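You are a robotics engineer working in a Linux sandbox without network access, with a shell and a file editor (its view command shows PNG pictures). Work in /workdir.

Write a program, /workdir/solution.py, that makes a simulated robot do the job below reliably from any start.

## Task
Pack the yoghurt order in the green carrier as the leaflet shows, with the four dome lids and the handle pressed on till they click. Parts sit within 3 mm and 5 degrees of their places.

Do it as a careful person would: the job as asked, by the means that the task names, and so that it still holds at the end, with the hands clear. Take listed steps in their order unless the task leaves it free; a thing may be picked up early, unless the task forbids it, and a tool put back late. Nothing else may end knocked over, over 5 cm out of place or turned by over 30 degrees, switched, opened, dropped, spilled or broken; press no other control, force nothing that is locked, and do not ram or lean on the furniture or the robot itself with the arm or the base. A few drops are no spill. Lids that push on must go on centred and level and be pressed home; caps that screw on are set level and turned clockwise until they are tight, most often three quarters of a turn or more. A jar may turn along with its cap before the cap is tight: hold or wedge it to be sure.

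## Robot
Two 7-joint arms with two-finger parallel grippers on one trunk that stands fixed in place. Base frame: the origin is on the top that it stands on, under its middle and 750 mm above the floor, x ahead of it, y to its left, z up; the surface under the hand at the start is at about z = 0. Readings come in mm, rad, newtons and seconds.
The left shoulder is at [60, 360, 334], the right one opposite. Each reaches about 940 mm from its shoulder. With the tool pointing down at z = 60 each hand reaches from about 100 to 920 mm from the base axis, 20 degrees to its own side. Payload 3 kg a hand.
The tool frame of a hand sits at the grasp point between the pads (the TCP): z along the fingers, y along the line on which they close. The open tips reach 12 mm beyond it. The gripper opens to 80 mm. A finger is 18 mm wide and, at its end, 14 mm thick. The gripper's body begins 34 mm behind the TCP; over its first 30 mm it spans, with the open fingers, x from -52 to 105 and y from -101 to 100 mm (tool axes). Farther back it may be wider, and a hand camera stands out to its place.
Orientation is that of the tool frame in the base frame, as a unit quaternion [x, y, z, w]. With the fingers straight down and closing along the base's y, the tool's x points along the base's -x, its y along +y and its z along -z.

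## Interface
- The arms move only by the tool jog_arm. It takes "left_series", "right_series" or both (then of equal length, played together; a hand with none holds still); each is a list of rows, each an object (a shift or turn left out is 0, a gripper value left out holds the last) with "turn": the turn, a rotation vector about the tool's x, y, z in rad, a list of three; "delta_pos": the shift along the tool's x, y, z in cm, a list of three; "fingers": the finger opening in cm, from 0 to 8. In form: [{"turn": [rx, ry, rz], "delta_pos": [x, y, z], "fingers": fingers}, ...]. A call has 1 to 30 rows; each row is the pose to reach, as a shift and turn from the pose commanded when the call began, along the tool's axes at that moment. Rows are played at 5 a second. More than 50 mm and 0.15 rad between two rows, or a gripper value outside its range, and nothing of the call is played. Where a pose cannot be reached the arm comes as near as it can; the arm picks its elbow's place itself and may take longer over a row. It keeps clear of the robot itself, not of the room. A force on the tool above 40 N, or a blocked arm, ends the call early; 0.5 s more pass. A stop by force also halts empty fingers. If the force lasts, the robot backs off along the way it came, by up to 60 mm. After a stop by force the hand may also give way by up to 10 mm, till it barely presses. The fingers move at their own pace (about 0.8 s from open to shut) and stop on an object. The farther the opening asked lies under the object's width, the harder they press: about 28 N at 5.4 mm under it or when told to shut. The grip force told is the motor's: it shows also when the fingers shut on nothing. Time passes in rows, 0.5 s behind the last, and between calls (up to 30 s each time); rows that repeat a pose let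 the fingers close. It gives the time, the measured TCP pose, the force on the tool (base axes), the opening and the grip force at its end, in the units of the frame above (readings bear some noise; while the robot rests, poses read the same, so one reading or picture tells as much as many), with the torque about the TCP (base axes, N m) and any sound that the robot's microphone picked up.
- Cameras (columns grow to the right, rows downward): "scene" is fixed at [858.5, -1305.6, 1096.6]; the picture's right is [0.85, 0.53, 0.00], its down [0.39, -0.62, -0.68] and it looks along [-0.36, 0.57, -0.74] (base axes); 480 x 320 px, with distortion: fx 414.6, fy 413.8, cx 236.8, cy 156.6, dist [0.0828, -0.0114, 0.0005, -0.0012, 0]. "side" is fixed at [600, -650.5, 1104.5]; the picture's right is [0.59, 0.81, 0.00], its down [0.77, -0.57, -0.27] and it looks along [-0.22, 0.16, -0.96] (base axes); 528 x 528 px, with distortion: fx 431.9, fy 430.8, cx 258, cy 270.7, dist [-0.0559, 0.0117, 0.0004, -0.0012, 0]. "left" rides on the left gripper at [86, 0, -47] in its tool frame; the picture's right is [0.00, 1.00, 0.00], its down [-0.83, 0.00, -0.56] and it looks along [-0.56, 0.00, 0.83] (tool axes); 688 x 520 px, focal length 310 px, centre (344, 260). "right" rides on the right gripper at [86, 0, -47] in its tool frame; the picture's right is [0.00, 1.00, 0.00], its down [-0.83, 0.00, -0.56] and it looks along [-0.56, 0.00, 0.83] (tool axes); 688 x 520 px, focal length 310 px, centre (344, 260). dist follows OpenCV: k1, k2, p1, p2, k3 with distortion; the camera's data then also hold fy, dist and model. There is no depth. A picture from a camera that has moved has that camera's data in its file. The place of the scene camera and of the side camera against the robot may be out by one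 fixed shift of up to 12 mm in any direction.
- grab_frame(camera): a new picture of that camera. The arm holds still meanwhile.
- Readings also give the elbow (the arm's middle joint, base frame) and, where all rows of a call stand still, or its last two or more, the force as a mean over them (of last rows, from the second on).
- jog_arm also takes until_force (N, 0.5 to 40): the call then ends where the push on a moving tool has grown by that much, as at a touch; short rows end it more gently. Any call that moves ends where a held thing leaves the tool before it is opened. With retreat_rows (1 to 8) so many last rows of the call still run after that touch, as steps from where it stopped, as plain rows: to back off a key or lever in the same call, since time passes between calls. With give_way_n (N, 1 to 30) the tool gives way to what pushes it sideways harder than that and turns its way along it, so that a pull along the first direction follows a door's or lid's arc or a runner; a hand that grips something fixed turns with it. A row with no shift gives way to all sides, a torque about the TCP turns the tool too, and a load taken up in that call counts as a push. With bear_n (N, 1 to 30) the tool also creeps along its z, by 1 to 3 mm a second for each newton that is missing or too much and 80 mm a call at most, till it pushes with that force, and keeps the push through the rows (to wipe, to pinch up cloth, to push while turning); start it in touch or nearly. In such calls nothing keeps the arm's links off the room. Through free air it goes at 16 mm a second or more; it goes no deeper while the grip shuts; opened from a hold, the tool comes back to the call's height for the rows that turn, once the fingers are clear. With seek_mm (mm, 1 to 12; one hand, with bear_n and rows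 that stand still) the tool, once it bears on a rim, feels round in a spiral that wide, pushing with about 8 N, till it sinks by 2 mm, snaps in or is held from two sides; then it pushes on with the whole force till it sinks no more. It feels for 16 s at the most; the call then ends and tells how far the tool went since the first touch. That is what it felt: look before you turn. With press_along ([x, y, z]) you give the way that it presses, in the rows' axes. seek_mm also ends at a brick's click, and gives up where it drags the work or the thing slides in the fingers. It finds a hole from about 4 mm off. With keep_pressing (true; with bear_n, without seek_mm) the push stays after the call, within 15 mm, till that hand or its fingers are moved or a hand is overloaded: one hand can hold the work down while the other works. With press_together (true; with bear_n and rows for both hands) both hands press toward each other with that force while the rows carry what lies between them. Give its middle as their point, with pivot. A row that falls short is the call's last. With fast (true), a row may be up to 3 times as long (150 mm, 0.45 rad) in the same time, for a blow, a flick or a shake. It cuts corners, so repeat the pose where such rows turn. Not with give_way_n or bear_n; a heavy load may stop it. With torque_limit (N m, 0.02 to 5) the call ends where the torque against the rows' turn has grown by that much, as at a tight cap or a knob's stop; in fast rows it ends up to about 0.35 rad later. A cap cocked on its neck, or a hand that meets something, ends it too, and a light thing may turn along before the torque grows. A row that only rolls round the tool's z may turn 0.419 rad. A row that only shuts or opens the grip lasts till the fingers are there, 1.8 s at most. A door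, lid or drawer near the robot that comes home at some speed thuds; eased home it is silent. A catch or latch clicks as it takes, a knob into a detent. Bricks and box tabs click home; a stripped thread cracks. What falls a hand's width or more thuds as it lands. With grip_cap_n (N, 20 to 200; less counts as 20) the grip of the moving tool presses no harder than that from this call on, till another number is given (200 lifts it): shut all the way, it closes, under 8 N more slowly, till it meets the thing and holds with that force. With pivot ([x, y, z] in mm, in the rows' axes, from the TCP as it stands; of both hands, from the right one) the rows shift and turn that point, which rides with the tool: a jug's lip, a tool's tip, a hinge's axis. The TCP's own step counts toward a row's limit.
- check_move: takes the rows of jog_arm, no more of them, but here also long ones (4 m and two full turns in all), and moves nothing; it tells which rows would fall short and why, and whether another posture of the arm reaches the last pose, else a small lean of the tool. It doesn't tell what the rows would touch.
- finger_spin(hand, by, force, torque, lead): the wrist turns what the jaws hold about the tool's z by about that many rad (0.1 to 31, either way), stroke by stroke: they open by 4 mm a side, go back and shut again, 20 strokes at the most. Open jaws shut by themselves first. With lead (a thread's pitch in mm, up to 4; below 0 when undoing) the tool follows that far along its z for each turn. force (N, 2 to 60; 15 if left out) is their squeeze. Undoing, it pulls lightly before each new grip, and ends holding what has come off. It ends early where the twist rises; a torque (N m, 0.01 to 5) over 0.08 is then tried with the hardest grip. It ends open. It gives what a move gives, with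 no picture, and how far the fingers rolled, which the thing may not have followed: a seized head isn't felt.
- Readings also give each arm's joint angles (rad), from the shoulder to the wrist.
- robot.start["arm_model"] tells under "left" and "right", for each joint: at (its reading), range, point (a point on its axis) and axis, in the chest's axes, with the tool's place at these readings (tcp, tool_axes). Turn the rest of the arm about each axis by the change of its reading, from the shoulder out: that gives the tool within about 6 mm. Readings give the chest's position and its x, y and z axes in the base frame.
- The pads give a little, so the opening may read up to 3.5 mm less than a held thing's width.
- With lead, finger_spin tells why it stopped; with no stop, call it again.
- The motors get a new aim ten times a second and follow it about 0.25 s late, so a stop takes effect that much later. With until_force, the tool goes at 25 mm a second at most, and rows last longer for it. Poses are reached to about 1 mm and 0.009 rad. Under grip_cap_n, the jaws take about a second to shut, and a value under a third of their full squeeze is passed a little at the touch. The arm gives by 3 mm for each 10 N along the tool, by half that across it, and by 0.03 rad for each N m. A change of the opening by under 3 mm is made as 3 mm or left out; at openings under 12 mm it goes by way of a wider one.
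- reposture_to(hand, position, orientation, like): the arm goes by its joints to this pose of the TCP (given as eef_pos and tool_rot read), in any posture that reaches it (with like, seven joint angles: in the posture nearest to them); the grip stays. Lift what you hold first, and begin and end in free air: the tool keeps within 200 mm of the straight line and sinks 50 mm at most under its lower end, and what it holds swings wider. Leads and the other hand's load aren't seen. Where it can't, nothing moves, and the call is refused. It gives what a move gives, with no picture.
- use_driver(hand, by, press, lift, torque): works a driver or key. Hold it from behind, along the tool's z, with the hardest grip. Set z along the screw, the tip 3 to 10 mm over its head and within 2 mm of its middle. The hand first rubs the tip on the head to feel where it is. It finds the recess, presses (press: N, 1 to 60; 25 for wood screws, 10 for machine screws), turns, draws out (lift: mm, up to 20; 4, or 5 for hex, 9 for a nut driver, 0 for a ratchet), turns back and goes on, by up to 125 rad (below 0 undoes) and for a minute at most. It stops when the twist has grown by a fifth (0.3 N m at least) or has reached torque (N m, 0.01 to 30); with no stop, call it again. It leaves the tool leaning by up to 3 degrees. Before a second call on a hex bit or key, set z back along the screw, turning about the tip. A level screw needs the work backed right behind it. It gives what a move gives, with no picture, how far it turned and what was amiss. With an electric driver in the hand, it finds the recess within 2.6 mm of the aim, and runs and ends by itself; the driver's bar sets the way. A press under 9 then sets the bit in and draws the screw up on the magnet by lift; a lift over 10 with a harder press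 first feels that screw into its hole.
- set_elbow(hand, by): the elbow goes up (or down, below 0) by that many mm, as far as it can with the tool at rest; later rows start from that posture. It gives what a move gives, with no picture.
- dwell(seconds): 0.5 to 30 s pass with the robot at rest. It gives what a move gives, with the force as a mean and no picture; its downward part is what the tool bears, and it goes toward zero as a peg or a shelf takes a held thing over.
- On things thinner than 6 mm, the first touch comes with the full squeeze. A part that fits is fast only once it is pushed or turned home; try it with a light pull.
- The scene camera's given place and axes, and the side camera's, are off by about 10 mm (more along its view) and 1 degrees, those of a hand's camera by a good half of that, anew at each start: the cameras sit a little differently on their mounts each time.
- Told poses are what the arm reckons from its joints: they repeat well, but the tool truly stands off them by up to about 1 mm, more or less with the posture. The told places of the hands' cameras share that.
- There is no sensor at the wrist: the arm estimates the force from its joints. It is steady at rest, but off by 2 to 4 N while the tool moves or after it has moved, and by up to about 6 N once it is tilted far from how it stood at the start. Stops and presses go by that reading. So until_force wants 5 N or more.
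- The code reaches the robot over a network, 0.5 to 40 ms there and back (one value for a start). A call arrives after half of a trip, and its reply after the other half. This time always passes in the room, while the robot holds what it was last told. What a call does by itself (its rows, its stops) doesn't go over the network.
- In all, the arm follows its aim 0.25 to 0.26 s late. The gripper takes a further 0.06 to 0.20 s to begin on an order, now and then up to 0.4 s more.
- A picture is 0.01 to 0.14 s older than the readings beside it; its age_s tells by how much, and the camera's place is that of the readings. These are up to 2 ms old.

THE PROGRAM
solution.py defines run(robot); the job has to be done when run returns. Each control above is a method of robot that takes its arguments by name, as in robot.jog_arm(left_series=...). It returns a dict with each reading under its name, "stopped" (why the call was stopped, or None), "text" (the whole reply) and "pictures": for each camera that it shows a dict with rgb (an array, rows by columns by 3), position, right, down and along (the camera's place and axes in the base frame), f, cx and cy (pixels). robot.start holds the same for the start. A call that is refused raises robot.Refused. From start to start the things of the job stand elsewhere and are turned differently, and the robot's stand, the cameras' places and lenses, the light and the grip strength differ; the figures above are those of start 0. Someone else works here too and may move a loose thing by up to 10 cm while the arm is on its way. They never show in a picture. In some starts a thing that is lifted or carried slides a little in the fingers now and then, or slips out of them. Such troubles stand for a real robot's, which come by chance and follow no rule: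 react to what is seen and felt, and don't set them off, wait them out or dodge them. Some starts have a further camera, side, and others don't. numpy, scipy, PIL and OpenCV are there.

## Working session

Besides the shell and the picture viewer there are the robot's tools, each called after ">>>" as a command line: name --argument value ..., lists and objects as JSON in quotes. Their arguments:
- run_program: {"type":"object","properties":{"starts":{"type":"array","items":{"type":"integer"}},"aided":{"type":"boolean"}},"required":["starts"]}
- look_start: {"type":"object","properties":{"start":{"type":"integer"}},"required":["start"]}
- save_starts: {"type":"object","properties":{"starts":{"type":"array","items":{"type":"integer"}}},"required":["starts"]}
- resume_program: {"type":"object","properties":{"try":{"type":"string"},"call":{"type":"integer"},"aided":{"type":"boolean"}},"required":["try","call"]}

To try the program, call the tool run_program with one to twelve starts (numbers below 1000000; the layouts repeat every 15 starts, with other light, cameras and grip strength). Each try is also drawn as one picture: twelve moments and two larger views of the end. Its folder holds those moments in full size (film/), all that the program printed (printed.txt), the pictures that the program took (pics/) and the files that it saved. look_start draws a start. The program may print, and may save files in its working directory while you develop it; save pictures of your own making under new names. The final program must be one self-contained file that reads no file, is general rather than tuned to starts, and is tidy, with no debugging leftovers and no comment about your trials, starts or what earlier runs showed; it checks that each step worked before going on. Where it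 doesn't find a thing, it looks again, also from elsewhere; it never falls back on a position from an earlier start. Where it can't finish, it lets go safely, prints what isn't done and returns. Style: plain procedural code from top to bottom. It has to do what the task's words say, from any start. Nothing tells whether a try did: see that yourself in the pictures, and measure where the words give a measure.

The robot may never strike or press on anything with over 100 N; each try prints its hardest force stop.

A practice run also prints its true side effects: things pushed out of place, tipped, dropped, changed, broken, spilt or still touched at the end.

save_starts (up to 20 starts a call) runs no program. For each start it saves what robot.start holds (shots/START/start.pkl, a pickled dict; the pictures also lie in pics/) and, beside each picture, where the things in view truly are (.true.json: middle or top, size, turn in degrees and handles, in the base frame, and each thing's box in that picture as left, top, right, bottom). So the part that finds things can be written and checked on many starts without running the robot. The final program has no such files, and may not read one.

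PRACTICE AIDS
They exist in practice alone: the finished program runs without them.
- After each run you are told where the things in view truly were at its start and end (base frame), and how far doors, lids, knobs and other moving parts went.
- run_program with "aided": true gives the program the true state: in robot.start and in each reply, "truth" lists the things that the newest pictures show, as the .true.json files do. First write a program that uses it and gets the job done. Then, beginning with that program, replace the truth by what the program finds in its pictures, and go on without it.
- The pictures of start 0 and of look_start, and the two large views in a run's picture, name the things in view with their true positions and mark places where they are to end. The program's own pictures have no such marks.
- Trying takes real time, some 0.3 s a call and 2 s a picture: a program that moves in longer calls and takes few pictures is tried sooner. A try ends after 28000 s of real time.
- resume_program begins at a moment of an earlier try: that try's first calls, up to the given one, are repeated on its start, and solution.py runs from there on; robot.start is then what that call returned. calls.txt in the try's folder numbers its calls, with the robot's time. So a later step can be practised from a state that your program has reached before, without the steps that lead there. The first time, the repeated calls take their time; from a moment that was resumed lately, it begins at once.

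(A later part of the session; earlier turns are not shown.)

>>> run_program --starts '[1,2,3,4,7,9,10,12]' --aided true

```text
start 1: the program ran to its end; ended at 659 s after 434 calls; force stops 0; side effects: none; picture: runs/011_start1/film.png
truly, at the start (base frame, mm): pot carrier middle [361.0, -510.0, 25.0], turned 94.0 degrees; yoghurt pot middle [132.0, -495.0, 30.0], turned -123.0 degrees; granola tub middle [537.0, -374.0, 19.0], turned -107.0 degrees; birch spoon middle [296.0, -299.0, 62.0], turned 94.0 degrees; yoghurt pot middle [243.0, -794.0, 38.0], turned 176.0 degrees; berry tub middle [378.0, -301.0, 19.0], turned -59.0 degrees; birch spoon middle [292.0, -249.0, 62.0], turned 94.0 degrees; yoghurt pot middle [380.0, -709.0, 38.0], turned 94.0 degrees; granola tub middle [373.0, -57.0, 16.0], turned -172.0 degrees; birch spoon middle [289.0, -199.0, 62.0], turned 94.0 degrees; yoghurt pot middle [386.0, -804.0, 38.0], turned 94.0 degrees; berry tub middle [367.0, -134.0, 19.0], turned -80.0 degrees; birch spoon middle [285.0, -149.0, 62.0], turned 94.0 degrees; honey portion middle [403.0, -213.0, 31.0], turned 135.0 degrees; honey portion middle [499.0, -96.0, 31.0], turned 88.0 degrees; dome lid middle [566.0, -503.0, 18.0], turned 105.0 degrees
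truly, at the end (base frame, mm): pot carrier middle [361.0, -510.0, 25.0], turned 94.0 degrees; yoghurt pot middle [409.0, -552.0, 42.0], turned -133.0 degrees; granola tub middle [403.0, -461.0, 75.0], turned -121.0 degrees; birch spoon middle [409.0, -406.0, 64.0], turned 95.0 degrees; yoghurt pot middle [403.0, -461.0, 42.0], turned -132.0 degrees; berry tub middle [409.0, -551.0, 75.0], turned -114.0 degrees; birch spoon middle [313.0, -615.0, 64.0], turned 94.0 degrees; yoghurt pot middle [320.0, -558.0, 42.0], turned 102.0 degrees; granola tub middle [320.0, -557.0, 75.0], turned 130.0 degrees; birch spoon middle [423.0, -607.0, 64.0], turned 94.0 degrees; yoghurt pot middle [312.0, -469.0, 42.0], turned 103.0 degrees; berry tub middle [312.0, -469.0, 75.0], turned -143.0 degrees; birch spoon middle [300.0, -414.0, 64.0], turned 93.0 degrees; honey portion middle [354.0, -409.0, 43.0], turned 102.0 degrees; honey portion middle [368.0, -611.0, 43.0], turned -34.0 degrees; dome lid middle [409.0, -552.0, 80.0], turned 118.0 degrees
The order is packed.
t 659 real 795 views 142 elbow 4

start 2: the program ran to its end; ended at 870 s after 551 calls; force stops 0; side effects: none; picture: runs/011_start2/film.png
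truly, at the start (base frame, mm): pot carrier middle [363.0, -426.0, 25.0], turned 160.0 degrees; yoghurt pot middle [145.0, -615.0, 25.0], turned -79.0 degrees; granola tub middle [343.0, -197.0, 19.0], turned 76.0 degrees; birch spoon middle [266.0, -212.0, 62.0], turned 93.0 degrees; yoghurt pot middle [241.0, -811.0, 38.0], turned -28.0 degrees; berry tub middle [504.0, -236.0, 19.0], turned 112.0 degrees; birch spoon middle [263.0, -162.0, 62.0], turned 93.0 degrees; yoghurt pot middle [356.0, -637.0, 38.0], turned 111.0 degrees; granola tub middle [517.0, -28.0, 16.0], turned 166.0 degrees; birch spoon middle [261.0, -112.0, 62.0], turned 93.0 degrees; yoghurt pot middle [363.0, -735.0, 38.0], turned 173.0 degrees; berry tub middle [355.0, -94.0, 19.0], turned -119.0 degrees; birch spoon middle [258.0, -62.0, 62.0], turned 93.0 degrees; honey portion middle [351.0, -1.0, 31.0], turned -79.0 degrees; honey portion middle [429.0, -199.0, 31.0], turned 39.0 degrees; dome lid middle [472.0, -617.0, 20.0], turned 93.0 degrees
truly, at the end (base frame, mm): pot carrier middle [363.0, -425.0, 25.0], turned 160.0 degrees; yoghurt pot middle [421.0, -400.0, 42.0], turned -28.0 degrees; granola tub middle [391.0, -484.0, 75.0], turned 37.0 degrees; birch spoon middle [288.0, -339.0, 64.0], turned 160.0 degrees; yoghurt pot middle [391.0, -484.0, 42.0], turned 1.0 degrees; berry tub middle [305.0, -453.0, 75.0], turned 76.0 degrees; birch spoon middle [478.0, -409.0, 64.0], turned 160.0 degrees; yoghurt pot middle [305.0, -453.0, 42.0], turned 138.0 degrees; granola tub middle [337.0, -369.0, 75.0], turned 139.0 degrees; birch spoon middle [439.0, -511.0, 64.0], turned -20.0 degrees; yoghurt pot middle [337.0, -368.0, 42.0], turned -131.0 degrees; berry tub middle [421.0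, -400.0, 75.0], turned 144.0 degrees; birch spoon middle [251.0, -441.0, 64.0], turned -20.0 degrees; honey portion middle [458.0, -460.0, 43.0], turned -161.0 degrees; honey portion middle [268.0, -391.0, 43.0], turned -11.0 degrees; dome lid middle [305.0, -453.0, 80.0], turned 115.0 degrees
The order is packed.
t 870 real 954 views 167 elbow -63

start 3: the program ran to its end; ended at 667 s after 443 calls; force stops 0; side effects: none; picture: runs/011_start3/film.png
truly, at the start (base frame, mm): pot carrier middle [316.0, -489.0, 25.0], turned 176.0 degrees; yoghurt pot middle [230.0, -647.0, 38.0], turned 90.0 degrees; granola tub middle [508.0, -351.0, 19.0], turned 178.0 degrees; birch spoon middle [269.0, -232.0, 62.0], turned 90.0 degrees; yoghurt pot middle [196.0, -741.0, 38.0], turned 30.0 degrees; berry tub middle [345.0, -253.0, 19.0], turned 37.0 degrees; birch spoon middle [269.0, -182.0, 62.0], turned 90.0 degrees; yoghurt pot middle [309.0, -631.0, 38.0], turned -80.0 degrees; granola tub middle [332.0, 0.0, 16.0], turned 1.0 degrees; birch spoon middle [268.0, -132.0, 62.0], turned 90.0 degrees; yoghurt pot middle [359.0, -758.0, 38.0], turned -9.0 degrees; berry tub middle [523.0, -120.0, 17.0], turned 34.0 degrees; birch spoon middle [268.0, -82.0, 62.0], turned 90.0 degrees; honey portion middle [341.0, -93.0, 31.0], turned -74.0 degrees; honey portion middle [467.0, 22.0, 17.0], turned -178.0 degrees; dome lid middle [525.0, -534.0, 18.0], turned -67.0 degrees
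truly, at the end (base frame, mm): pot carrier middle [316.0, -489.0, 25.0], turned 176.0 degrees; yoghurt pot middle [357.0, -537.0, 42.0], turned 115.0 degrees; granola tub middle [357.0, -536.0, 75.0], turned 147.0 degrees; birch spoon middle [211.0, -537.0, 64.0], turned -4.0 degrees; yoghurt pot middle [268.0, -531.0, 42.0], turned 57.0 degrees; berry tub middle [268.0, -531.0, 75.0], turned -14.0 degrees; birch spoon middle [413.0, -552.0, 64.0], turned -4.0 degrees; yoghurt pot middle [363.0, -448.0, 42.0], turned -63.0 degrees; granola tub middle [275.0, -441.0, 75.0], turned -63.0 degrees; birch spoon middle [421.0, -442.0, 64.0], turned 174.0 degrees; yoghurt pot middle [275.0, -441.0, 42.0], turned 33.0 degrees; berry tub middle [363.0, -448.0, 75.0], turned -12.0 degrees; birch spoon middle [219.0, -427.0, 64.0], turned -4.0 degrees; honey portion middle [214.0, -482.0, 43.0], turned 146.0 degrees; honey portion middle [417.0, -496.0, 43.0], turned -101.0 degrees; dome lid middle [357.0, -537.0, 80.0], turned -68.0 degrees
The order is packed.
t 667 real 773 views 136 elbow -110

start 4: the program ran to its end; ended at 733 s after 460 calls; force stops 0; side effects: none; picture: runs/011_start4/film.png
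truly, at the start (base frame, mm): pot carrier middle [323.0, -461.0, 25.0], turned 90.0 degrees; yoghurt pot middle [127.0, -837.0, 25.0], turned -81.0 degrees; granola tub middle [482.0, -520.0, 19.0], turned -93.0 degrees; birch spoon middle [275.0, -246.0, 62.0], turned 90.0 degrees; yoghurt pot middle [273.0, -910.0, 35.0], turned -176.0 degrees; berry tub middle [480.0, -376.0, 19.0], turned 123.0 degrees; birch spoon middle [275.0, -196.0, 62.0], turned 90.0 degrees; yoghurt pot middle [361.0, -652.0, 38.0], turned 87.0 degrees; granola tub middle [468.0, -52.0, 19.0], turned -143.0 degrees; birch spoon middle [275.0, -146.0, 62.0], turned 90.0 degrees; yoghurt pot middle [354.0, -740.0, 38.0], turned -62.0 degrees; berry tub middle [475.0, -245.0, 19.0], turned -21.0 degrees; birch spoon middle [276.0, -96.0, 62.0], turned 90.0 degrees; honey portion middle [350.0, -54.0, 31.0], turned 110.0 degrees; honey portion middle [384.0, -288.0, 31.0], turned 113.0 degrees; dome lid middle [524.0, -667.0, 18.0], turned 70.0 degrees
truly, at the end (base frame, mm): pot carrier middle [324.0, -459.0, 25.0], turned 90.0 degrees; yoghurt pot middle [368.0, -504.0, 42.0], turned -37.0 degrees; granola tub middle [279.0, -503.0, 75.0], turned -72.0 degrees; birch spoon middle [270.0, -358.0, 64.0], turned 90.0 degrees; yoghurt pot middle [368.0, -414.0, 42.0], turned -127.0 degrees; berry tub middle [280.0, -414.0, 75.0], turned 119.0 degrees; birch spoon middle [378.0, -358.0, 64.0], turned 90.0 degrees; yoghurt pot middle [279.0, -503.0, 42.0], turned 88.0 degrees; granola tub middle [368.0, -414.0, 75.0], turned 173.0 degrees; birch spoon middle [378.0, -560.0, 64.0], turned 89.0 degrees; yoghurt pot middle [280.0, -414.0, 42.0], turned -24.0 degrees; berry tub middle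 [368.0, -505.0, 75.0], turned -63.0 degrees; birch spoon middle [268.0, -560.0, 64.0], turned -90.0 degrees; honey portion middle [323.0, -560.0, 43.0], turned -22.0 degrees; honey portion middle [325.0, -358.0, 43.0], turned 89.0 degrees; dome lid middle [368.0, -414.0, 80.0], turned 101.0 degrees
The order is packed.
t 733 real 894 views 144 elbow -28

start 7: the program ran to its end; ended at 874 s after 574 calls; force stops 0; side effects: none; picture: runs/011_start7/film.png
truly, at the start (base frame, mm): pot carrier middle [360.0, -453.0, 25.0], turned 92.0 degrees; yoghurt pot middle [231.0, -620.0, 38.0], turned -75.0 degrees; granola tub middle [421.0, -36.0, 19.0], turned 67.0 degrees; birch spoon middle [303.0, -240.0, 62.0], turned 92.0 degrees; yoghurt pot middle [317.0, -795.0, 38.0], turned -98.0 degrees; berry tub middle [524.0, -281.0, 19.0], turned -55.0 degrees; birch spoon middle [302.0, -190.0, 62.0], turned 92.0 degrees; yoghurt pot middle [359.0, -684.0, 38.0], turned -5.0 degrees; granola tub middle [454.0, -129.0, 19.0], turned 89.0 degrees; birch spoon middle [300.0, -140.0, 62.0], turned 92.0 degrees; yoghurt pot middle [509.0, -527.0, 38.0], turned -12.0 degrees; berry tub middle [498.0, -413.0, 19.0], turned -103.0 degrees; birch spoon middle [299.0, -90.0, 62.0], turned 92.0 degrees; honey portion middle [585.0, -122.0, 17.0], turned 93.0 degrees; honey portion middle [512.0, -41.0, 31.0], turned -162.0 degrees; dome lid middle [527.0, -634.0, 20.0], turned -167.0 degrees
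truly, at the end (base frame, mm): pot carrier middle [355.0, -454.0, 25.0], turned 91.0 degrees; yoghurt pot middle [400.0, -499.0, 42.0], turned -27.0 degrees; granola tub middle [400.0, -409.0, 75.0], turned 28.0 degrees; birch spoon middle [299.0, -354.0, 64.0], turned 91.0 degrees; yoghurt pot middle [310.0, -411.0, 42.0], turned -48.0 degrees; berry tub middle [310.0, -411.0, 75.0], turned -38.0 degrees; birch spoon middle [411.0, -555.0, 64.0], turned 90.0 degrees; yoghurt pot middle [310.0, -499.0, 42.0], turned 0.0 degrees; granola tub middle [310.0, -499.0, 75.0], turned 27.0 degrees; birch spoon middle [409.0, -353.0, 64.0], turned 90.0 degrees; yoghurt pot middle [400.0, -409.0, 42.0], turned 35.0 degrees; berry tub middle [399.0, -499.0, 75.0], turned -114.0 degrees; birch spoon middle [303.0, -555.0, 64.0], turned -89.0 degrees; honey portion middle [356.0, -556.0, 43.0], turned -97.0 degrees; honey portion middle [354.0, -353.0, 43.0], turned 151.0 degrees; dome lid middle [400.0, -409.0, 80.0], turned -147.0 degrees
The order is packed.
t 874 real 999 views 182 elbow -55

start 9: the program ran to its end; ended at 867 s after 596 calls; force stops 0; side effects: none; picture: runs/011_start9/film.png
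truly, at the start (base frame, mm): pot carrier middle [320.0, -450.0, 25.0], turned 90.0 degrees; yoghurt pot middle [230.0, -650.0, 38.0], turned 90.0 degrees; granola tub middle [473.0, -384.0, 19.0], turned 130.0 degrees; birch spoon middle [270.0, -235.0, 62.0], turned 90.0 degrees; yoghurt pot middle [145.0, -733.0, 34.0], turned -90.0 degrees; berry tub middle [489.0, -216.0, 19.0], turned -25.0 degrees; birch spoon middle [270.0, -185.0, 62.0], turned 90.0 degrees; yoghurt pot middle [370.0, -684.0, 38.0], turned -15.0 degrees; granola tub middle [363.0, -216.0, 19.0], turned 15.0 degrees; birch spoon middle [270.0, -135.0, 62.0], turned 90.0 degrees; yoghurt pot middle [332.0, -765.0, 38.0], turned 96.0 degrees; berry tub middle [528.0, -96.0, 16.0], turned -76.0 degrees; birch spoon middle [270.0, -85.0, 62.0], turned 90.0 degrees; honey portion middle [415.0, -36.0, 31.0], turned 59.0 degrees; honey portion middle [472.0, -17.0, 31.0], turned 2.0 degrees; dome lid middle [527.0, -561.0, 17.0], turned 36.0 degrees
truly, at the end (base frame, mm): pot carrier middle [320.0, -449.0, 25.0], turned 90.0 degrees; yoghurt pot middle [275.0, -495.0, 42.0], turned 112.0 degrees; granola tub middle [275.0, -494.0, 75.0], turned 112.0 degrees; birch spoon middle [265.0, -348.0, 64.0], turned 90.0 degrees; yoghurt pot middle [364.0, -495.0, 42.0], turned 13.0 degrees; berry tub middle [364.0, -495.0, 75.0], turned -69.0 degrees; birch spoon middle [373.0, -550.0, 64.0], turned 90.0 degrees; yoghurt pot middle [364.0, -404.0, 42.0], turned 9.0 degrees; granola tub middle [364.0, -405.0, 75.0], turned -25.0 degrees; birch spoon middle [375.0, -348.0, 64.0], turned 90.0 degrees; yoghurt pot middle [274.0, -404.0, 42.0], turned 144.0 degrees; berry tub middle [273.0, -404.0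, 75.0], turned -114.0 degrees; birch spoon middle [265.0, -550.0, 64.0], turned -90.0 degrees; honey portion middle [320.0, -348.0, 43.0], turned -4.0 degrees; honey portion middle [319.0, -550.0, 43.0], turned -129.0 degrees; dome lid middle [274.0, -404.0, 80.0], turned 24.0 degrees
The order is packed.
t 867 real 1045 views 177 elbow -170

start 10: the program ran to its end; ended at 816 s after 545 calls; force stops 0; side effects: none; picture: runs/011_start10/film.png
truly, at the start (base frame, mm): pot carrier middle [395.0, -460.0, 25.0], turned 170.0 degrees; yoghurt pot middle [172.0, -652.0, 38.0], turned 107.0 degrees; granola tub middle [331.0, -257.0, 19.0], turned 60.0 degrees; birch spoon middle [259.0, -243.0, 62.0], turned 90.0 degrees; yoghurt pot middle [193.0, -557.0, 38.0], turned 83.0 degrees; berry tub middle [437.0, -278.0, 19.0], turned -172.0 degrees; birch spoon middle [259.0, -193.0, 62.0], turned 90.0 degrees; yoghurt pot middle [361.0, -644.0, 38.0], turned -22.0 degrees; granola tub middle [372.0, -109.0, 19.0], turned -169.0 degrees; birch spoon middle [258.0, -143.0, 62.0], turned 90.0 degrees; yoghurt pot middle [370.0, -752.0, 38.0], turned 98.0 degrees; berry tub middle [512.0, -10.0, 16.0], turned 43.0 degrees; birch spoon middle [258.0, -93.0, 62.0], turned 90.0 degrees; honey portion middle [547.0, -227.0, 17.0], turned 90.0 degrees; honey portion middle [418.0, 20.0, 17.0], turned 6.0 degrees; dome lid middle [484.0, -653.0, 20.0], turned -4.0 degrees
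truly, at the end (base frame, mm): pot carrier middle [396.0, -461.0, 25.0], turned 170.0 degrees; yoghurt pot middle [448.0, -426.0, 42.0], turned 164.0 degrees; granola tub middle [431.0, -514.0, 75.0], turned 27.0 degrees; birch spoon middle [485.0, -534.0, 64.0], turned -10.0 degrees; yoghurt pot middle [431.0, -514.0, 42.0], turned 113.0 degrees; berry tub middle [448.0, -426.0, 75.0], turned 121.0 degrees; birch spoon middle [505.0, -426.0, 64.0], turned -10.0 degrees; yoghurt pot middle [360.0, -409.0, 42.0], turned 3.0 degrees; granola tub middle [360.0, -410.0, 75.0], turned 146.0 degrees; birch spoon middle [287.0, -498.0, 64.0], turned -10.0 degrees; yoghurt pot middle [342.0, -497.0, 42.0], turned 127.0 degrees; berry tub middle [342.0, -497.0, 75.0], turned -2.0 degrees; birch spoon middle [307.0, -390.0, 64.0], turned -10.0 degrees; honey portion middle [494.0, -480.0, 43.0], turned -123.0 degrees; honey portion middle [297.0, -443.0, 43.0], turned 150.0 degrees; dome lid middle [448.0, -426.0, 80.0], turned 32.0 degrees
The order is packed.
t 816 real 907 views 176 elbow -17

start 12: the program ran to its end; ended at 743 s after 479 calls; force stops 1, the hardest at 40 N; side effects: none; picture: runs/011_start12/film.png
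truly, at the start (base frame, mm): pot carrier middle [370.0, -509.0, 25.0], turned 90.0 degrees; yoghurt pot middle [123.0, -515.0, 30.0], turned 93.0 degrees; granola tub middle [550.0, -509.0, 19.0], turned -92.0 degrees; birch spoon middle [319.0, -294.0, 62.0], turned 90.0 degrees; yoghurt pot middle [247.0, -689.0, 38.0], turned 107.0 degrees; berry tub middle [539.0, -326.0, 19.0], turned 138.0 degrees; birch spoon middle [319.0, -244.0, 62.0], turned 90.0 degrees; yoghurt pot middle [414.0, -696.0, 38.0], turned 105.0 degrees; granola tub middle [433.0, -294.0, 19.0], turned 62.0 degrees; birch spoon middle [319.0, -194.0, 62.0], turned 90.0 degrees; yoghurt pot middle [416.0, -799.0, 38.0], turned -36.0 degrees; berry tub middle [563.0, -210.0, 19.0], turned 123.0 degrees; birch spoon middle [319.0, -144.0, 62.0], turned 90.0 degrees; honey portion middle [541.0, -34.0, 17.0], turned 0.0 degrees; honey portion middle [390.0, -109.0, 31.0], turned -25.0 degrees; dome lid middle [513.0, -650.0, 20.0], turned -139.0 degrees
truly, at the end (base frame, mm): pot carrier middle [371.0, -510.0, 25.0], turned 90.0 degrees; yoghurt pot middle [417.0, -555.0, 42.0], turned 93.0 degrees; granola tub middle [416.0, -464.0, 75.0], turned 105.0 degrees; birch spoon middle [315.0, -410.0, 64.0], turned 90.0 degrees; yoghurt pot middle [416.0, -464.0, 42.0], turned -176.0 degrees; berry tub middle [327.0, -464.0, 75.0], turned 126.0 degrees; birch spoon middle [426.0, -409.0, 64.0], turned 90.0 degrees; yoghurt pot middle [327.0, -555.0, 42.0], turned 126.0 degrees; granola tub middle [327.0, -555.0, 75.0], turned 21.0 degrees; birch spoon middle [427.0, -611.0, 64.0], turned 90.0 degrees; yoghurt pot middle [326.0, -465.0, 42.0], turned -16.0 degrees; berry tub middle [417.0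, -556.0, 75.0], turned 79.0 degrees; birch spoon middle [317.0, -611.0, 64.0], turned -89.0 degrees; honey portion middle [372.0, -610.0, 43.0], turned 23.0 degrees; honey portion middle [370.0, -409.0, 43.0], turned -69.0 degrees; dome lid middle [326.0, -465.0, 80.0], turned 65.0 degrees
The order is packed.
t 743 real 877 views 155 elbow -6
```

```bash
cd /workdir; cat > dev/dg.py <<'E'
import sys,glob,re
import numpy as np
def nums(s): return [float(x) for x in re.findall(r'-?\d+\.\d*',s)]
for d in sorted(glob.glob('/workdir/runs/%03d_*'%int(sys.argv[1]))):
    if len(sys.argv)>2 and d.split('start')[1] not in sys.argv[2:]: continue
    print('==',d.split('/')[-1]);plan=None;last=None;v=0;ref=0;prevp=None
    for l in open(d+'/log.txt'):
        l=re.sub(r'\s+',' ',l).replace('[ ','[').strip();t=l.split(' ')
        if len(t)<3: continue
        k=t[2];show=False
        if k=='view': v=t[3];continue
        if k=='PLAN':
            key=l.split('PLAN')[1].split('[')[0];c=float(l.split('cost ')[1].split()[0])
            show=key==prevp or c>10 or l.endswith('False');prevp=key;plan=t[3]
        elif k=='stock': show='{}' not in l
        elif k=='see': show=float(t[3])<.3 or np.abs(nums(l.split('[')[1])[:3]).max()>3.5
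        elif k=='held': show=float(t[4])<.3 or np.abs(nums(l.split('[')[1])[:3]).max()>3.2 or np.abs(nums(l.split('[')[2])[:3]).max()>4
        elif k=='inserted': show=float(t[3])>(5 if plan in('lid','handle') else 3.2)
        elif k=='confirm': show=float(t[3])<.35 or np.abs(nums(l.split('[')[1])[:3]).max()>2.2
        elif k in('carrier','rack'): show=float(t[3])<.42 or np.abs(nums(l.split('[')[1])[:3]).max()>2.2
        elif k=='!':
            show='snap' not in l and not ('FORCE' in l and last in('carrier','below') )
        elif k=='REFUSED': ref+=1
        elif k in('SLIP','LOST','gone','no','NO','set') or 'Traceback' in l: show=True
        elif k=='bring': show='None' in l
        last=k
        if show: print('  %s v%s %s: %s'%(t[1],v,plan,' '.join(t[2:]).replace('stopped in row','row')[:125]))
    if ref: print('  refusals',ref)
E
python3 dev/dg.py 11
```

```text
== 011_start1
  c37 v16 None: stock 0 {'pot': 1}
  c215 v76 berry: confirm 0.46 101 [1.5 2.7 1.1] 0.69 err [-1. 0.4 1.3] tilt 0
  c358 v118 spoon: see 0.25 65 [-0.1 0. -0.1] 0.11 err [-0.4 -0. 2.4] tilt 0
  c376 v124 spoon: see 0.28 65 [0. -0.2 0. ] 0.04 err [0.6 -0.1 2.1] tilt 0
  c395 v130 spoon: see 0.29 65 [0. 0.2 -0. ] 1.36 err [-0.4 0.5 1.5] tilt 0
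  c401 v132 spoon: held 0.33 0.44 78 [1.6 -0.1 0.8] [0.5 4.1 0.3] 22.90 18.90 err [-1.2 0. 1.3] tilt 0
== 011_start10
  c53 v21 pot: inserted 3.22 [0.2, 0.3, -0.1] 56.30
  c253 v80 lid: see 0.18 156 [0.1 -0.4 -0.5] 15.72
  c255 v81 lid: see 0.12 156 [0. -0.4 1.2] 16.71
  c264 v84 lid: PLAN lid (-45, 45) [473.8 -893.2 17.9] 12.06 cost 1.53 lean -0.00 w 58 drop 0 True
  c267 v85 lid: see 0.18 156 [0. -3.7 1.8] 11.97
  c269 v86 lid: see 0.15 156 [0.4 -0.4 0.7] 11.92
  c277 v89 lid: PLAN lid (-45, 45) [473.3 -893.6 21.8] 11.67 cost 1.28 lean -0.00 w 58 drop 0 True
  c280 v90 lid: see 0.19 156 [0.3 0.6 0. ] 13.71
  c282 v91 lid: see 0.14 156 [0.4 0.3 -0.1] 14.88
  c291 v94 lid: PLAN lid (-45, 45) [474.3 -893. 19.3] 12.25 cost 1.67 lean -0.00 w 58 drop 0 True
  c294 v95 lid: see 0.18 156 [-0.2 -2.1 0.6] 15.04
  c296 v96 lid: see 0.14 156 [-0.5 -0.1 -0.4] 15.98
  c305 v99 lid: PLAN lid (-45, 45) [474.3 -893. 18.8] 11.84 cost 1.61 lean -0.00 w 58 drop 0 True
  c308 v100 lid: see 0.18 156 [-0.4 -3.9 0.7] 12.67
  c310 v101 lid: see 0.13 156 [-0.1 -1.8 0.6] 10.72
  c319 v104 lid: PLAN lid (-45, 45) [474.4 -893.4 18.8] 11.25 cost 1.69 lean -0.00 w 58 drop 0 True
  c322 v105 lid: see 0.19 156 [0.1 0.4 -0.6] 9.93
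  c324 v106 lid: see 0.14 156 [0. -0.3 -1.1] 10.31
  c332 v109 lid: PLAN lid (-45, 45) [474.4 -894.2 21.5] 8.58 cost 1.79 lean -0.00 w 58 drop 0 True
  c335 v110 lid: see 0.19 156 [0.9 -1.3 1.5] 10.21
  c337 v111 lid: see 0.18 156 [-1.1 -0.1 0.3] 10.00
  c341 v112 lid: held 0.07 0.10 126 [1.1 -0. -1.6] [0. 0.2 -0. ] 50.00 18.20
  c343 v113 lid: held 0.11 0.16 128 [2.4 -0.3 -0.7] [-0.1 -1.9 -0.1] 50.00 18.10
  c345 v114 lid: held 0.11 0.18 125 [0.6 0.4 -2.8] [0. 2.3 0. ] 57.00 24.20
  c347 v114 lid: inserted 7.76 [-0.2, 0.2, 2.4] 57.00
  c351 v114 honey: PLAN honey (101, 0) [416.3 20.2 16.2] 86.55 cost 3.94 lean -40.00 w 33 drop 0 False
  c365 v118 honey: ! row 9 FORCE None [-6.9 0.3 -10.2]
  c365 v118 honey: set aside [408.5 -685.1 30.8] 0.22
  c373 v121 honey: PLAN honey (101, 0) [406.1 -684.5 28. ] 0.21 cost 8.01 lean 30.00 w 33 drop 21 True
  c376 v122 honey: see 0.74 135 [-0.1 0. 3.9] 0.13 err [0. 0.5 0.9] tilt 0
  c430 v139 spoon: confirm 0.54 65 [-0.3 -3.3 0.6] 0.11 err [-0.8 1.6 0.1] tilt 2
  c437 v142 spoon: confirm 0.38 190 [-2.3 -2.2 0.7] 1.10 err [0.2 0.7 0.1] tilt 2
  c445 v145 spoon: PLAN spoon (101, -55) [306.8 -387.3 65.6] 2.39 cost 6.33 lean 40.00 w 2 drop 0 True
  c463 v151 spoon: PLAN spoon (101, 55) [257.7 -144.6 63.8] 0.38 cost 10.91 lean 40.00 w 23 drop 16 True
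  c505 v164 spoon: see 0.24 67 [-0.1 -0. 0. ] 0.66 err [-0.9 -1.1 1.5] tilt 0
  c507 v165 spoon: see 0.28 65 [0. -0.3 0. ] 1.11 err [-0.8 -1.6 1.2] tilt 0
== 011_start12
  c93 v34 pot: no plan pot
  c170 v60 granola: PLAN granola (45, -45) [549.9 -509.6 17.5] 1.26 cost 1.32 lean -0.00 w 50 drop 0 True
  c200 v70 berry: held 0.18 0.27 69 [-0.6 -0.1 0.6] [0.2 -0.4 -0. ] 49.70 17.10 err [-1.6 1.1 -0.6] tilt 1
  c202 v71 berry: held 0.26 0.29 68 [1.6 0.3 -0.2] [0.4 -1. -0. ] 49.70 17.50 err [0.1 -0.4 0.1] tilt 1
  c256 v85 lid: held 0.05 0.23 129 [-1.5 -0.1 0. ] [-0.3 -0.1 -0.1] 52.00 18.10
  c269 v88 lid: see 0.18 156 [-0.4 -0.4 -0.6] 22.06
  c271 v89 lid: see 0.12 156 [-0.5 2.4 -0.4] 25.32
  c279 v92 lid: PLAN lid (-45, -45) [572.6 -902. 24.5] 17.95 cost 1.22 lean -0.00 w 58 drop 0 True
  c282 v93 lid: see 0.16 156 [1.3 -0. 1.9] 18.99
  c284 v94 lid: see 0.13 156 [-0.3 -2.1 0. ] 18.70
  c292 v97 lid: PLAN lid (-45, -45) [572.4 -902. 26.5] 15.46 cost 1.09 lean -0.00 w 58 drop 0 True
  c295 v98 lid: see 0.18 156 [1.5 0.9 -0.4] 16.93
  c297 v99 lid: see 0.16 156 [-1.1 -3.8 -0.4] 18.41
  c299 v99 lid: ! None None [-1.3 1.5 -4.4] [-0.7 0.9 -0.1 1.6 0. 0.3 0.6]
  c300 v99 lid: ! None None [-1.3 0.9 -6.2] [-0.7 0.9 -0.1 1.6 0. 0.3 0.6]
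  c301 v99 lid: ! None None [1.4 -0.9 6.7] [-0.7 0.8 -0.1 1.7 0. 0.4 0.6]
  c307 v102 lid: gone lid [572.8 -904.8 25.7] 0.02
  c307 v102 lid: PLAN lid (-45, -45) [597.8 -907.2 14.7] 9.21 cost 2.08 lean -10.00 w 58 drop 0 True
  c312 v104 lid: see 0.29 156 [0. 0. 0.2] 8.73
  c316 v105 lid: held 0.14 0.26 131 [-0.3 0.2 0.4] [-0.1 1.1 0. ] 50.40 18.00
  c334 v109 honey: SLIP honey [389.3 -109. 101.2] 16.90
  c334 v109 honey: ! row 5 (right hand): the held thing left the tool None [-2.7 0. 15.3]
  c334 v109 honey: LOST 16.90 0.10 [389.3 -109. 101.2]
  c342 v112 honey: PLAN honey (101, 0) [396.4 -111. 25.3] 0.59 cost 6.17 lean 10.00 w 33 drop 0 True
  c345 v113 honey: see 0.60 136 [0.7 0.2 4.7] 0.28 err [0.1 1.2 -1.1] tilt 0
  c373 v122 honey: held 0.57 0.66 59 [-1.1 0. -1. ] [0.1 -4.1 0.1] 33.30 17.70 err [0.4 -0.7 -0. ] tilt 3
== 011_start2
  c93 v34 pot: PLAN pot (-45, -45) [144.7 -614.4 25.6] 80.92 cost 22.87 lean -85.00 w 54 drop 0 False
  c106 v38 pot: ! row 8 FORCE None [0.5 -0.4 -12.3]
  c106 v38 pot: set aside [263.9 -732.9 34.3] 84.12
  c114 v41 pot: PLAN pot (-45, -45) [267.2 -733.9 36.9] 81.94 cost 3.72 lean -30.00 w 54 drop 0 True
  c134 v46 pot: ! None None [0.3 0.3 -2.6] [0. 0.3 -0.1 2.5 0. 0.9 -3.2]
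  c136 v46 pot: ! None None [-0.5 0.1 2.8] [0. 0.2 -0.1 2.5 0. 1. -3.2]
  c202 v67 berry: SLIP berry [355.4 -93.7 91.4] 45.10
  c202 v67 berry: ! row 6 (right hand): the held thing left the tool None [0.2 -0.1 -0.6]
  c202 v67 berry: LOST 45.10 0.00 [355.4 -93.7 91.4]
  c210 v70 berry: PLAN berry (-45, -45) [359.8 -102.5 13.5] 2.89 cost 1.82 lean -0.00 w 50 drop 0 True
  c213 v71 berry: see 0.49 103 [-1.1 0. 4. ] 2.01 err [-0.4 0.6 -1.5] tilt 0
  c302 v96 lid: inserted 6.66 [-2.0, -1.8, 0.3] 59.40
  c303 v96 lid: ! row 10 FORCE None [-0.2 0.7 -20.7]
  c306 v97 lid: held 0.14 0.20 144 [0.7 -0. 1.5] [-0.4 1.6 0. ] 59.40 20.00
  c308 v97 lid: inserted 6.96 [-1.2, 0.0, 1.3] 59.40
  c309 v97 lid: ! row 10 FORCE None [-0.5 -0.7 -21.1]
  c312 v98 lid: held 0.13 0.19 142 [0.3 -0.2 1.5] [-0.8 1. 0. ] 59.40 20.50
  c314 v98 lid: inserted 6.94 [-1.4, 0.8, 1.3] 59.40
  c315 v98 lid: ! row 10 FORCE None [-0.2 0.4 -20.8]
  c326 v102 lid: held 0.12 0.22 136 [1. -0.2 -1.8] [-0.3 7.1 0. ] 58.50 16.90
  c328 v103 lid: held 0.13 0.24 136 [0.7 -0.2 -1.5] [-0.5 7. 0.1] 58.50 17.50
  c330 v103 lid: inserted 8.53 [-0.2, -0.1, -0.1] 58.50
  c331 v103 lid: ! row 10 FORCE None [-0.6 0.5 -22.4]
  c334 v104 lid: held 0.10 0.23 138 [0.1 -0.4 -1.1] [0.1 8.6 0. ] 58.50 17.70
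  c336 v104 lid: inserted 9.14 [-0.2, -1.7, -0.6] 58.50
  c337 v104 lid: ! row 10 FORCE None [-0.5 -0.9 -22.9]
  c340 v105 lid: held 0.12 0.16 133 [0.4 -0. -4.2] [0. 4.1 0. ] 58.50 17.00
  c342 v105 lid: inserted 8.69 [-2.0, -0.3, 0.8] 58.50
  c343 v105 lid: ! row 11 FORCE None [-0.8 -0.3 -22.9]
  c354 v109 lid: held 0.08 0.22 136 [0.8 -0.3 -2. ] [-0.1 9.5 -0. ] 58.50 16.60
  c356 v110 lid: held 0.12 0.18 144 [-0.8 -0.2 2. ] [0.2 0.9 -0. ] 58.50 17.00
  c358 v110 lid: inserted 8.61 [-0.5, -1.5, 0.3] 58.50
  c359 v110 lid: ! row 10 FORCE None [-0.6 0.3 -22.5]
  c362 v111 lid: held 0.12 0.23 137 [-0.1 -0.4 -1.2] [-0.3 8.3 0.1] 58.50 17.50
  c364 v111 lid: inserted 8.62 [-0.4, -2.0, 0.9] 58.50
  c365 v111 lid: ! row 10 FORCE None [-0.7 0.5 -22.6]
  c368 v112 lid: held 0.13 0.22 135 [0.2 -0.5 -1.9] [-0.6 7.4 0. ] 58.50 16.80
  c370 v112 lid: inserted 8.59 [-1.1, -1.2, 0.9] 58.50
  c371 v112 lid: ! row 10 FORCE None [0.2 -0.2 -22.2]
  c382 v116 lid: held 0.09 0.18 133 [0.7 0. -4.3] [-0.3 -0.8 -0. ] 57.70 18.80
  c384 v116 lid: ! row 3 FORCE None [-0.4 0. -18.8]
  c384 v116 lid: set aside [408.2 -684.1 26.4] 0.32
  c392 v119 lid: PLAN lid (-45, -45) [409.4 -687.4 24.7] 1.23 cost 1.20 lean 10.00 w 58 drop 0 True
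  c395 v120 lid: see 0.53 156 [-0.2 0.1 -4.4] 0.81
  c412 v124 honey: PLAN honey (101, 0) [430.1 -199.3 31.4] 0.87 cost 12.68 lean 30.00 w 33 drop 17 True
  c462 v139 spoon: held 0.20 0.26 26 [0.2 -0.1 0.2] [0.4 0.2 0.2] 2.20 20.90 err [0.2 -0.3 0.3] tilt 0
  c472 v142 spoon: PLAN spoon (101, -55) [265.9 -211.6 63.2] 0.29 cost 13.72 lean 40.00 w 23 drop 16 True
== 011_start3
  c132 v45 granola: held 0.39 0.46 72 [-0.3 -0.1 1.4] [-0.1 -5.7 -0.1] 49.70 19.80 err [-0.7 0.1 -3.1] tilt 2
  c137 v46 granola: confirm 0.55 63 [-3.4 0.6 0.3] 6.95 err [0.8 -0.1 0.4] tilt 0
  c182 v61 berry: confirm 0.50 99 [2.6 -0.3 0. ] 0.82 err [-0.7 0.4 0.4] tilt 0
  c278 v87 honey: PLAN honey (101, 0) [341.6 -92.6 31.4] 1.07 cost 16.37 lean 50.00 w 33 drop 21 True
  c312 v97 honey: carrier 0.38 115 [-0.9 -0.3 -0.7]
  c314 v98 honey: carrier 0.32 91 [-0.1 -0.8 0. ]
  c319 v99 honey: carrier 0.32 80 [-0.8 -0.3 -0.1]
  c319 v99 spoon: PLAN spoon (101, -55) [268.2 -80.7 62.5] 0.01 cost 10.47 lean 50.00 w 2 drop 8 True
  c328 v102 spoon: held 0.00 0.00 0 [-0. -0. -0.] [-0. 0. -0.] 2.10 20.70 err [0.6 1. 1.5] tilt 0
  c332 v103 spoon: held 0.00 0.00 0 [0. -0. 0.] [-0. -0. 0.] 2.10 20.70 err [1. 0.5 1.4] tilt 0
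  c334 v104 spoon: held 0.00 0.00 0 [0. -0. 0.] [0. 0. -0.] 2.10 20.50 err [1. 0.4 2.3] tilt 0
  c339 v105 spoon: confirm 0.00 0 [-0.5 0.3 -0.3] 0.00 err [0.1 1.7 1.1] tilt 0
  c384 v119 spoon: inserted 21.10 [2.2, -0.2, -0.4] 23.10
  c388 v120 spoon: inserted 20.71 [-0.9, 0.4, 1.0] 23.10
  c393 v121 spoon: inserted 20.97 [1.0, 1.1, 1.9] 23.10
== 011_start4
  c95 v34 pot: PLAN pot (-45, -45) [126.9 -836.5 25. ] 81.22 cost 20.32 lean -85.00 w 54 drop 0 False
  c108 v38 pot: ! row 8 FORCE None [-0.2 -0.7 -11.8]
  c108 v38 pot: set aside [392.6 -684.6 33.8] 84.08
  c116 v41 pot: PLAN pot (-45, -45) [393.6 -684.3 36.7] 81.61 cost 8.70 lean 60.00 w 54 drop 8 True
  c125 v44 pot: bring None
  c131 v45 pot: ! row 7 FORCE None [11.8 -0.1 -5.8]
  c131 v45 pot: set aside [391.7 -156.3 39.1] 0.01
  c139 v48 pot: PLAN pot (-45, -45) [393.1 -156.6 39.7] 1.22 cost 2.40 lean 10.00 w 54 drop 0 True
  c214 v72 granola: confirm 0.50 104 [0.2 2.3 0.7] 1.54 err [-0.9 0.1 0.9] tilt 0
  c440 v139 handle: inserted 25.93 [-1.7, -0.5, 0.1] 3.70
  c444 v140 handle: inserted 25.93 [-1.1, -0.1, 0.3] 3.70
  c449 v141 handle: inserted 25.80 [-1.4, 0.2, 0.9] 3.70
  c457 v142 handle: ! None None [2.2 -1. 1.5] [-0.6 -0.1 -0. 2.8 0.6 1. 0.5]
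== 011_start7
  c54 v21 pot: inserted 3.98 [1.4, -0.1, 4.0] 56.40
  c58 v22 pot: inserted 4.00 [-0.2, -1.0, 0.9] 56.40
  c62 v23 pot: inserted 4.44 [-1.3, 1.9, 3.3] 56.40
  c90 v32 pot: held 0.19 0.27 81 [0.3 0.1 -0.3] [0.7 1.9 0.2] 56.40 21.00 err [2.4 0.5 3.2] tilt 8
  c92 v33 pot: held 0.17 0.26 81 [1.1 0. -0.8] [0.7 1.9 0.2] 56.40 20.50 err [2. 0.2 4. ] tilt 8
  c94 v34 pot: held 0.17 0.29 81 [0.9 -0. -0.2] [0.8 2.5 0.3] 56.40 20.40 err [1.7 0.3 2.6] tilt 8
  c96 v34 pot: inserted 29.03 [2.0, 1.0, 0.3] 55.10
  c98 v35 pot: held 0.07 0.25 76 [-1.2 -0. -0.5] [0.2 1.4 0.1] 55.10 21.00 err [5.9 -0.4 1.2] tilt 11
  c100 v35 pot: inserted 29.44 [0.6, 0.3, 2.0] 55.10
  c102 v36 pot: held 0.06 0.25 76 [-1.1 0.1 -0.9] [0.1 0.9 0. ] 55.10 21.40 err [5.2 -0.5 2.1] tilt 11
  c104 v36 pot: inserted 29.31 [2.0, 1.0, 2.5] 55.10
  c114 v40 pot: held 0.07 0.26 76 [-1.6 0.3 -1.5] [0.5 1.6 0.2] 55.10 21.10 err [5.9 -0.4 2. ] tilt 11
  c116 v41 pot: held 0.06 0.27 83 [-1.2 -0.6 1.9] [-0.6 -1.4 -0.2] 55.10 21.10 err [4.7 -0.2 -0.3] tilt 11
  c118 v41 pot: inserted 29.21 [2.2, -1.1, 3.9] 55.10
  c120 v42 pot: held 0.06 0.26 83 [-1.4 -0.5 1.9] [-0.5 -1.5 -0.2] 55.10 20.50 err [4.5 0.2 -0.3] tilt 11
  c122 v42 pot: inserted 28.84 [0.3, -0.8, 2.1] 55.10
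  c124 v43 pot: held 0.08 0.26 76 [-1.1 0. -0.8] [0.2 1.2 0.1] 55.10 21.60 err [5.6 -0.2 1.4] tilt 11
  c126 v43 pot: inserted 29.23 [2.2, -0.5, 2.2] 55.10
  c134 v46 pot: gone pot [358. -684.5 38.2] 0.04
  c136 v47 pot: held 0.05 0.26 76 [-0.9 0.1 -1.8] [0.6 1.8 0.2] 55.10 21.00 err [5.3 0.1 3.1] tilt 11
  c138 v48 pot: held 0.06 0.27 83 [-1.3 -0.6 1.8] [-0.5 -1.4 -0.2] 55.10 20.80 err [3.7 -0.5 -0.9] tilt 11
  c140 v48 pot: inserted 28.48 [1.7, -0.1, 0.2] 55.10
  c142 v49 pot: held 0.06 0.26 83 [-1.7 -0.5 2. ] [-0.6 -1.6 -0.2] 55.10 20.50 err [4.5 -0.4 -0.9] tilt 11
  c142 v49 pot: carrier 0.41 101 [-0.5 -0.7 -0.1]
  c144 v49 pot: inserted 29.60 [1.7, 0.7, 1.9] 55.10
  c146 v50 pot: held 0.07 0.28 83 [-1.4 -0.6 1.8] [-0.6 -1.5 -0.2] 55.10 20.90 err [5.1 -0.5 -0.7] tilt 11
  c148 v50 pot: inserted 27.46 [0.8, 0.8, 1.9] 55.10
  c161 v54 pot: held 0.06 0.21 76 [-1.1 0. -1.6] [0.2 0.8 0.1] 55.10 20.60 err [5.9 0.6 2.9] tilt 12
  c163 v54 pot: ! row 5 FORCE None [5.6 0.1 -15.6]
  c163 v54 pot: set aside [520.1 -523.8 42.5] 0.16
  c171 v57 pot: gone pot [520.1 -523.8 42.5] 0.05
  c171 v57 pot: PLAN pot (-45, 45) [442.1 -643.6 38.9] 0.18 cost 2.20 lean 20.00 w 54 drop 0 True
  c240 v80 berry: carrier 0.39 69 [-0.4 0.2 0.3]
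  c259 v86 granola: carrier 0.38 82 [-1.8 -0.7 1.8]
  c297 v98 berry: held 0.26 0.27 53 [-3.2 0.1 1.2] [-0.4 -1.5 -0. ] 49.60 20.30 err [-3.4 0.4 -1.2] tilt 1
  c335 v109 lid: carrier 0.40 81 [0.1 -0.1 0.2]
  c363 v115 lid: see 0.19 156 [0.4 1. 0.1] 14.65
  c365 v116 lid: see 0.14 156 [0.5 -0.1 -0.2] 13.58
  c374 v119 lid: PLAN lid (-45, -45) [575.4 -825. 24.9] 13.30 cost 1.53 lean -0.00 w 58 drop 0 True
  c377 v120 lid: see 0.17 156 [1.4 1.4 0.1] 13.63
  c379 v121 lid: see 0.12 156 [-0.3 0. 1.1] 14.83
  c388 v124 lid: PLAN lid (-45, -45) [575.2 -825.1 25.3] 12.96 cost 1.67 lean -0.00 w 58 drop 0 True
  c391 v125 lid: see 0.15 156 [-0.1 -0.2 0.7] 13.42
  c393 v126 lid: see 0.12 156 [-0.1 -0.3 -0.4] 13.74
  c401 v129 lid: PLAN lid (-45, -45) [575.2 -825.8 25.2] 13.47 cost 1.75 lean 10.00 w 58 drop 0 True
  c404 v130 lid: see 0.20 156 [0.8 1.8 0.7] 14.79
  c406 v131 lid: see 0.17 156 [-0.9 -2.1 1.3] 15.82
  c409 v131 lid: ! None None [-0.2 0.9 -2.5] [-0.9 0.8 0.1 1.7 0.1 0.6 0.1]
  c416 v134 lid: gone lid [575.2 -826.1 27.2] 0.02
  c416 v134 lid: PLAN lid (-45, -45) [594.9 -816.5 15. ] 9.26 cost 1.33 lean 10.00 w 58 drop 0 True
  c419 v135 lid: see 0.27 156 [0.6 0.7 0.5] 8.42
  c421 v136 lid: see 0.28 156 [-0.1 -0.1 0.2] 7.90
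  c425 v137 lid: held 0.09 0.18 112 [-1. -0.3 0.2] [0.2 0.3 -0. ] 51.30 18.70
  c512 v163 spoon: confirm 0.50 64 [0.1 2.9 -0.2] 1.85 err [-3.1 -0.6 -0.3] tilt 2
== 011_start9
  c87 v31 pot: held 0.22 0.71 81 [1.7 0.5 -3.4] [-0.5 2.5 -0.2] 53.80 17.60 err [1. 1.9 2.7] tilt 4
  c96 v34 pot: PLAN pot (-45, -45) [145.8 -733.2 34.4] 52.54 cost 8.33 lean -45.00 w 54 drop 0 False
  c110 v38 pot: ! row 6 FORCE None [-9.9 0.4 -9.9]
  c110 v38 pot: set aside [344.2 -732.3 40. ] 0.14
  c118 v41 pot: PLAN pot (-45, -45) [343.7 -732.2 40.6] 4.07 cost 1.60 lean 10.00 w 54 drop 0 True
  c241 v79 lid: held 0.21 0.28 111 [0.1 0.4 -1. ] [0.1 1.5 0.2] 50.30 17.50
  c326 v103 spoon: PLAN spoon (101, 55) [270.5 -234.1 62.2] 0.36 cost 10.35 lean 40.00 w 23 drop 16 True
  c348 v110 spoon: see 0.29 68 [0.1 -0. -0. ] 0.12 err [-0.8 2.5 2.1] tilt 0
  c364 v115 spoon: confirm 0.56 65 [-0.5 -2.4 -0.3] 0.41 err [2.9 -0.8 0.2] tilt 0
  c419 v132 handle: inserted 21.69 [-1.5, 0.6, -0.8] 3.70
  c423 v133 handle: inserted 27.16 [-0.8, 0.1, 0.9] 3.60
  c428 v134 handle: inserted 26.90 [-0.3, 0.3, 1.6] 3.60
  c433 v135 handle: inserted 26.79 [-0.4, -0.3, 1.4] 3.60
  c438 v136 handle: inserted 26.73 [-0.1, 0.0, 3.1] 3.60
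  c443 v137 handle: inserted 26.67 [-0.8, 0.5, 0.4] 3.60
  c462 v142 handle: inserted 27.21 [-0.8, 0.2, 2.2] 3.60
  c466 v143 handle: inserted 27.02 [-0.4, -0.5, 2.6] 3.60
  c471 v144 handle: inserted 26.82 [-0.2, -0.5, 2.1] 3.60
  c476 v145 handle: inserted 27.12 [0.2, 0.7, 1.4] 3.60
  c481 v146 handle: inserted 26.84 [0.8, 0.0, 0.5] 3.60
  c486 v147 handle: inserted 26.93 [-0.3, 0.5, 1.0] 3.60
  c503 v152 handle: inserted 27.04 [0.0, 0.5, 0.9] 3.60
  c507 v153 handle: inserted 26.50 [0.7, 0.5, 2.6] 3.60
  c512 v154 handle: inserted 26.66 [0.0, 0.3, 1.7] 3.60
  c517 v155 handle: inserted 26.94 [-0.6, 0.2, 1.2] 3.60
  c522 v156 handle: inserted 26.84 [0.0, 1.5, 1.6] 3.60
  c527 v157 handle: inserted 26.81 [-0.7, 1.6, 1.5] 3.60
  c546 v162 handle: ! row 5 FORCE None [15.5 1.2 -19.4]
  c546 v162 handle: inserted 24.90 [-0.4, -0.1, 1.6] 3.70
  c550 v163 handle: ! row 5 FORCE None [16.3 -0.3 -18.8]
  c550 v163 handle: inserted 24.84 [-1.0, -0.1, 1.5] 3.70
  c555 v164 handle: ! row 5 FORCE None [16.3 1.2 -18.9]
  c555 v164 handle: inserted 24.94 [-0.5, -0.4, 3.3] 3.70
  c569 v169 handle: PLAN handle (0, 0) [210.1 -161.2 83. ] 0.12 cost 5.72 lean 40.00 w 4 drop 0 True
  c586 v174 handle: inserted 26.74 [-0.2, 0.0, 1.6] 3.60
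  c593 v175 handle: ! None None [2.2 -0.8 0.9] [-0.7 -0.1 0. 2.8 0.7 1. 0.4]
```

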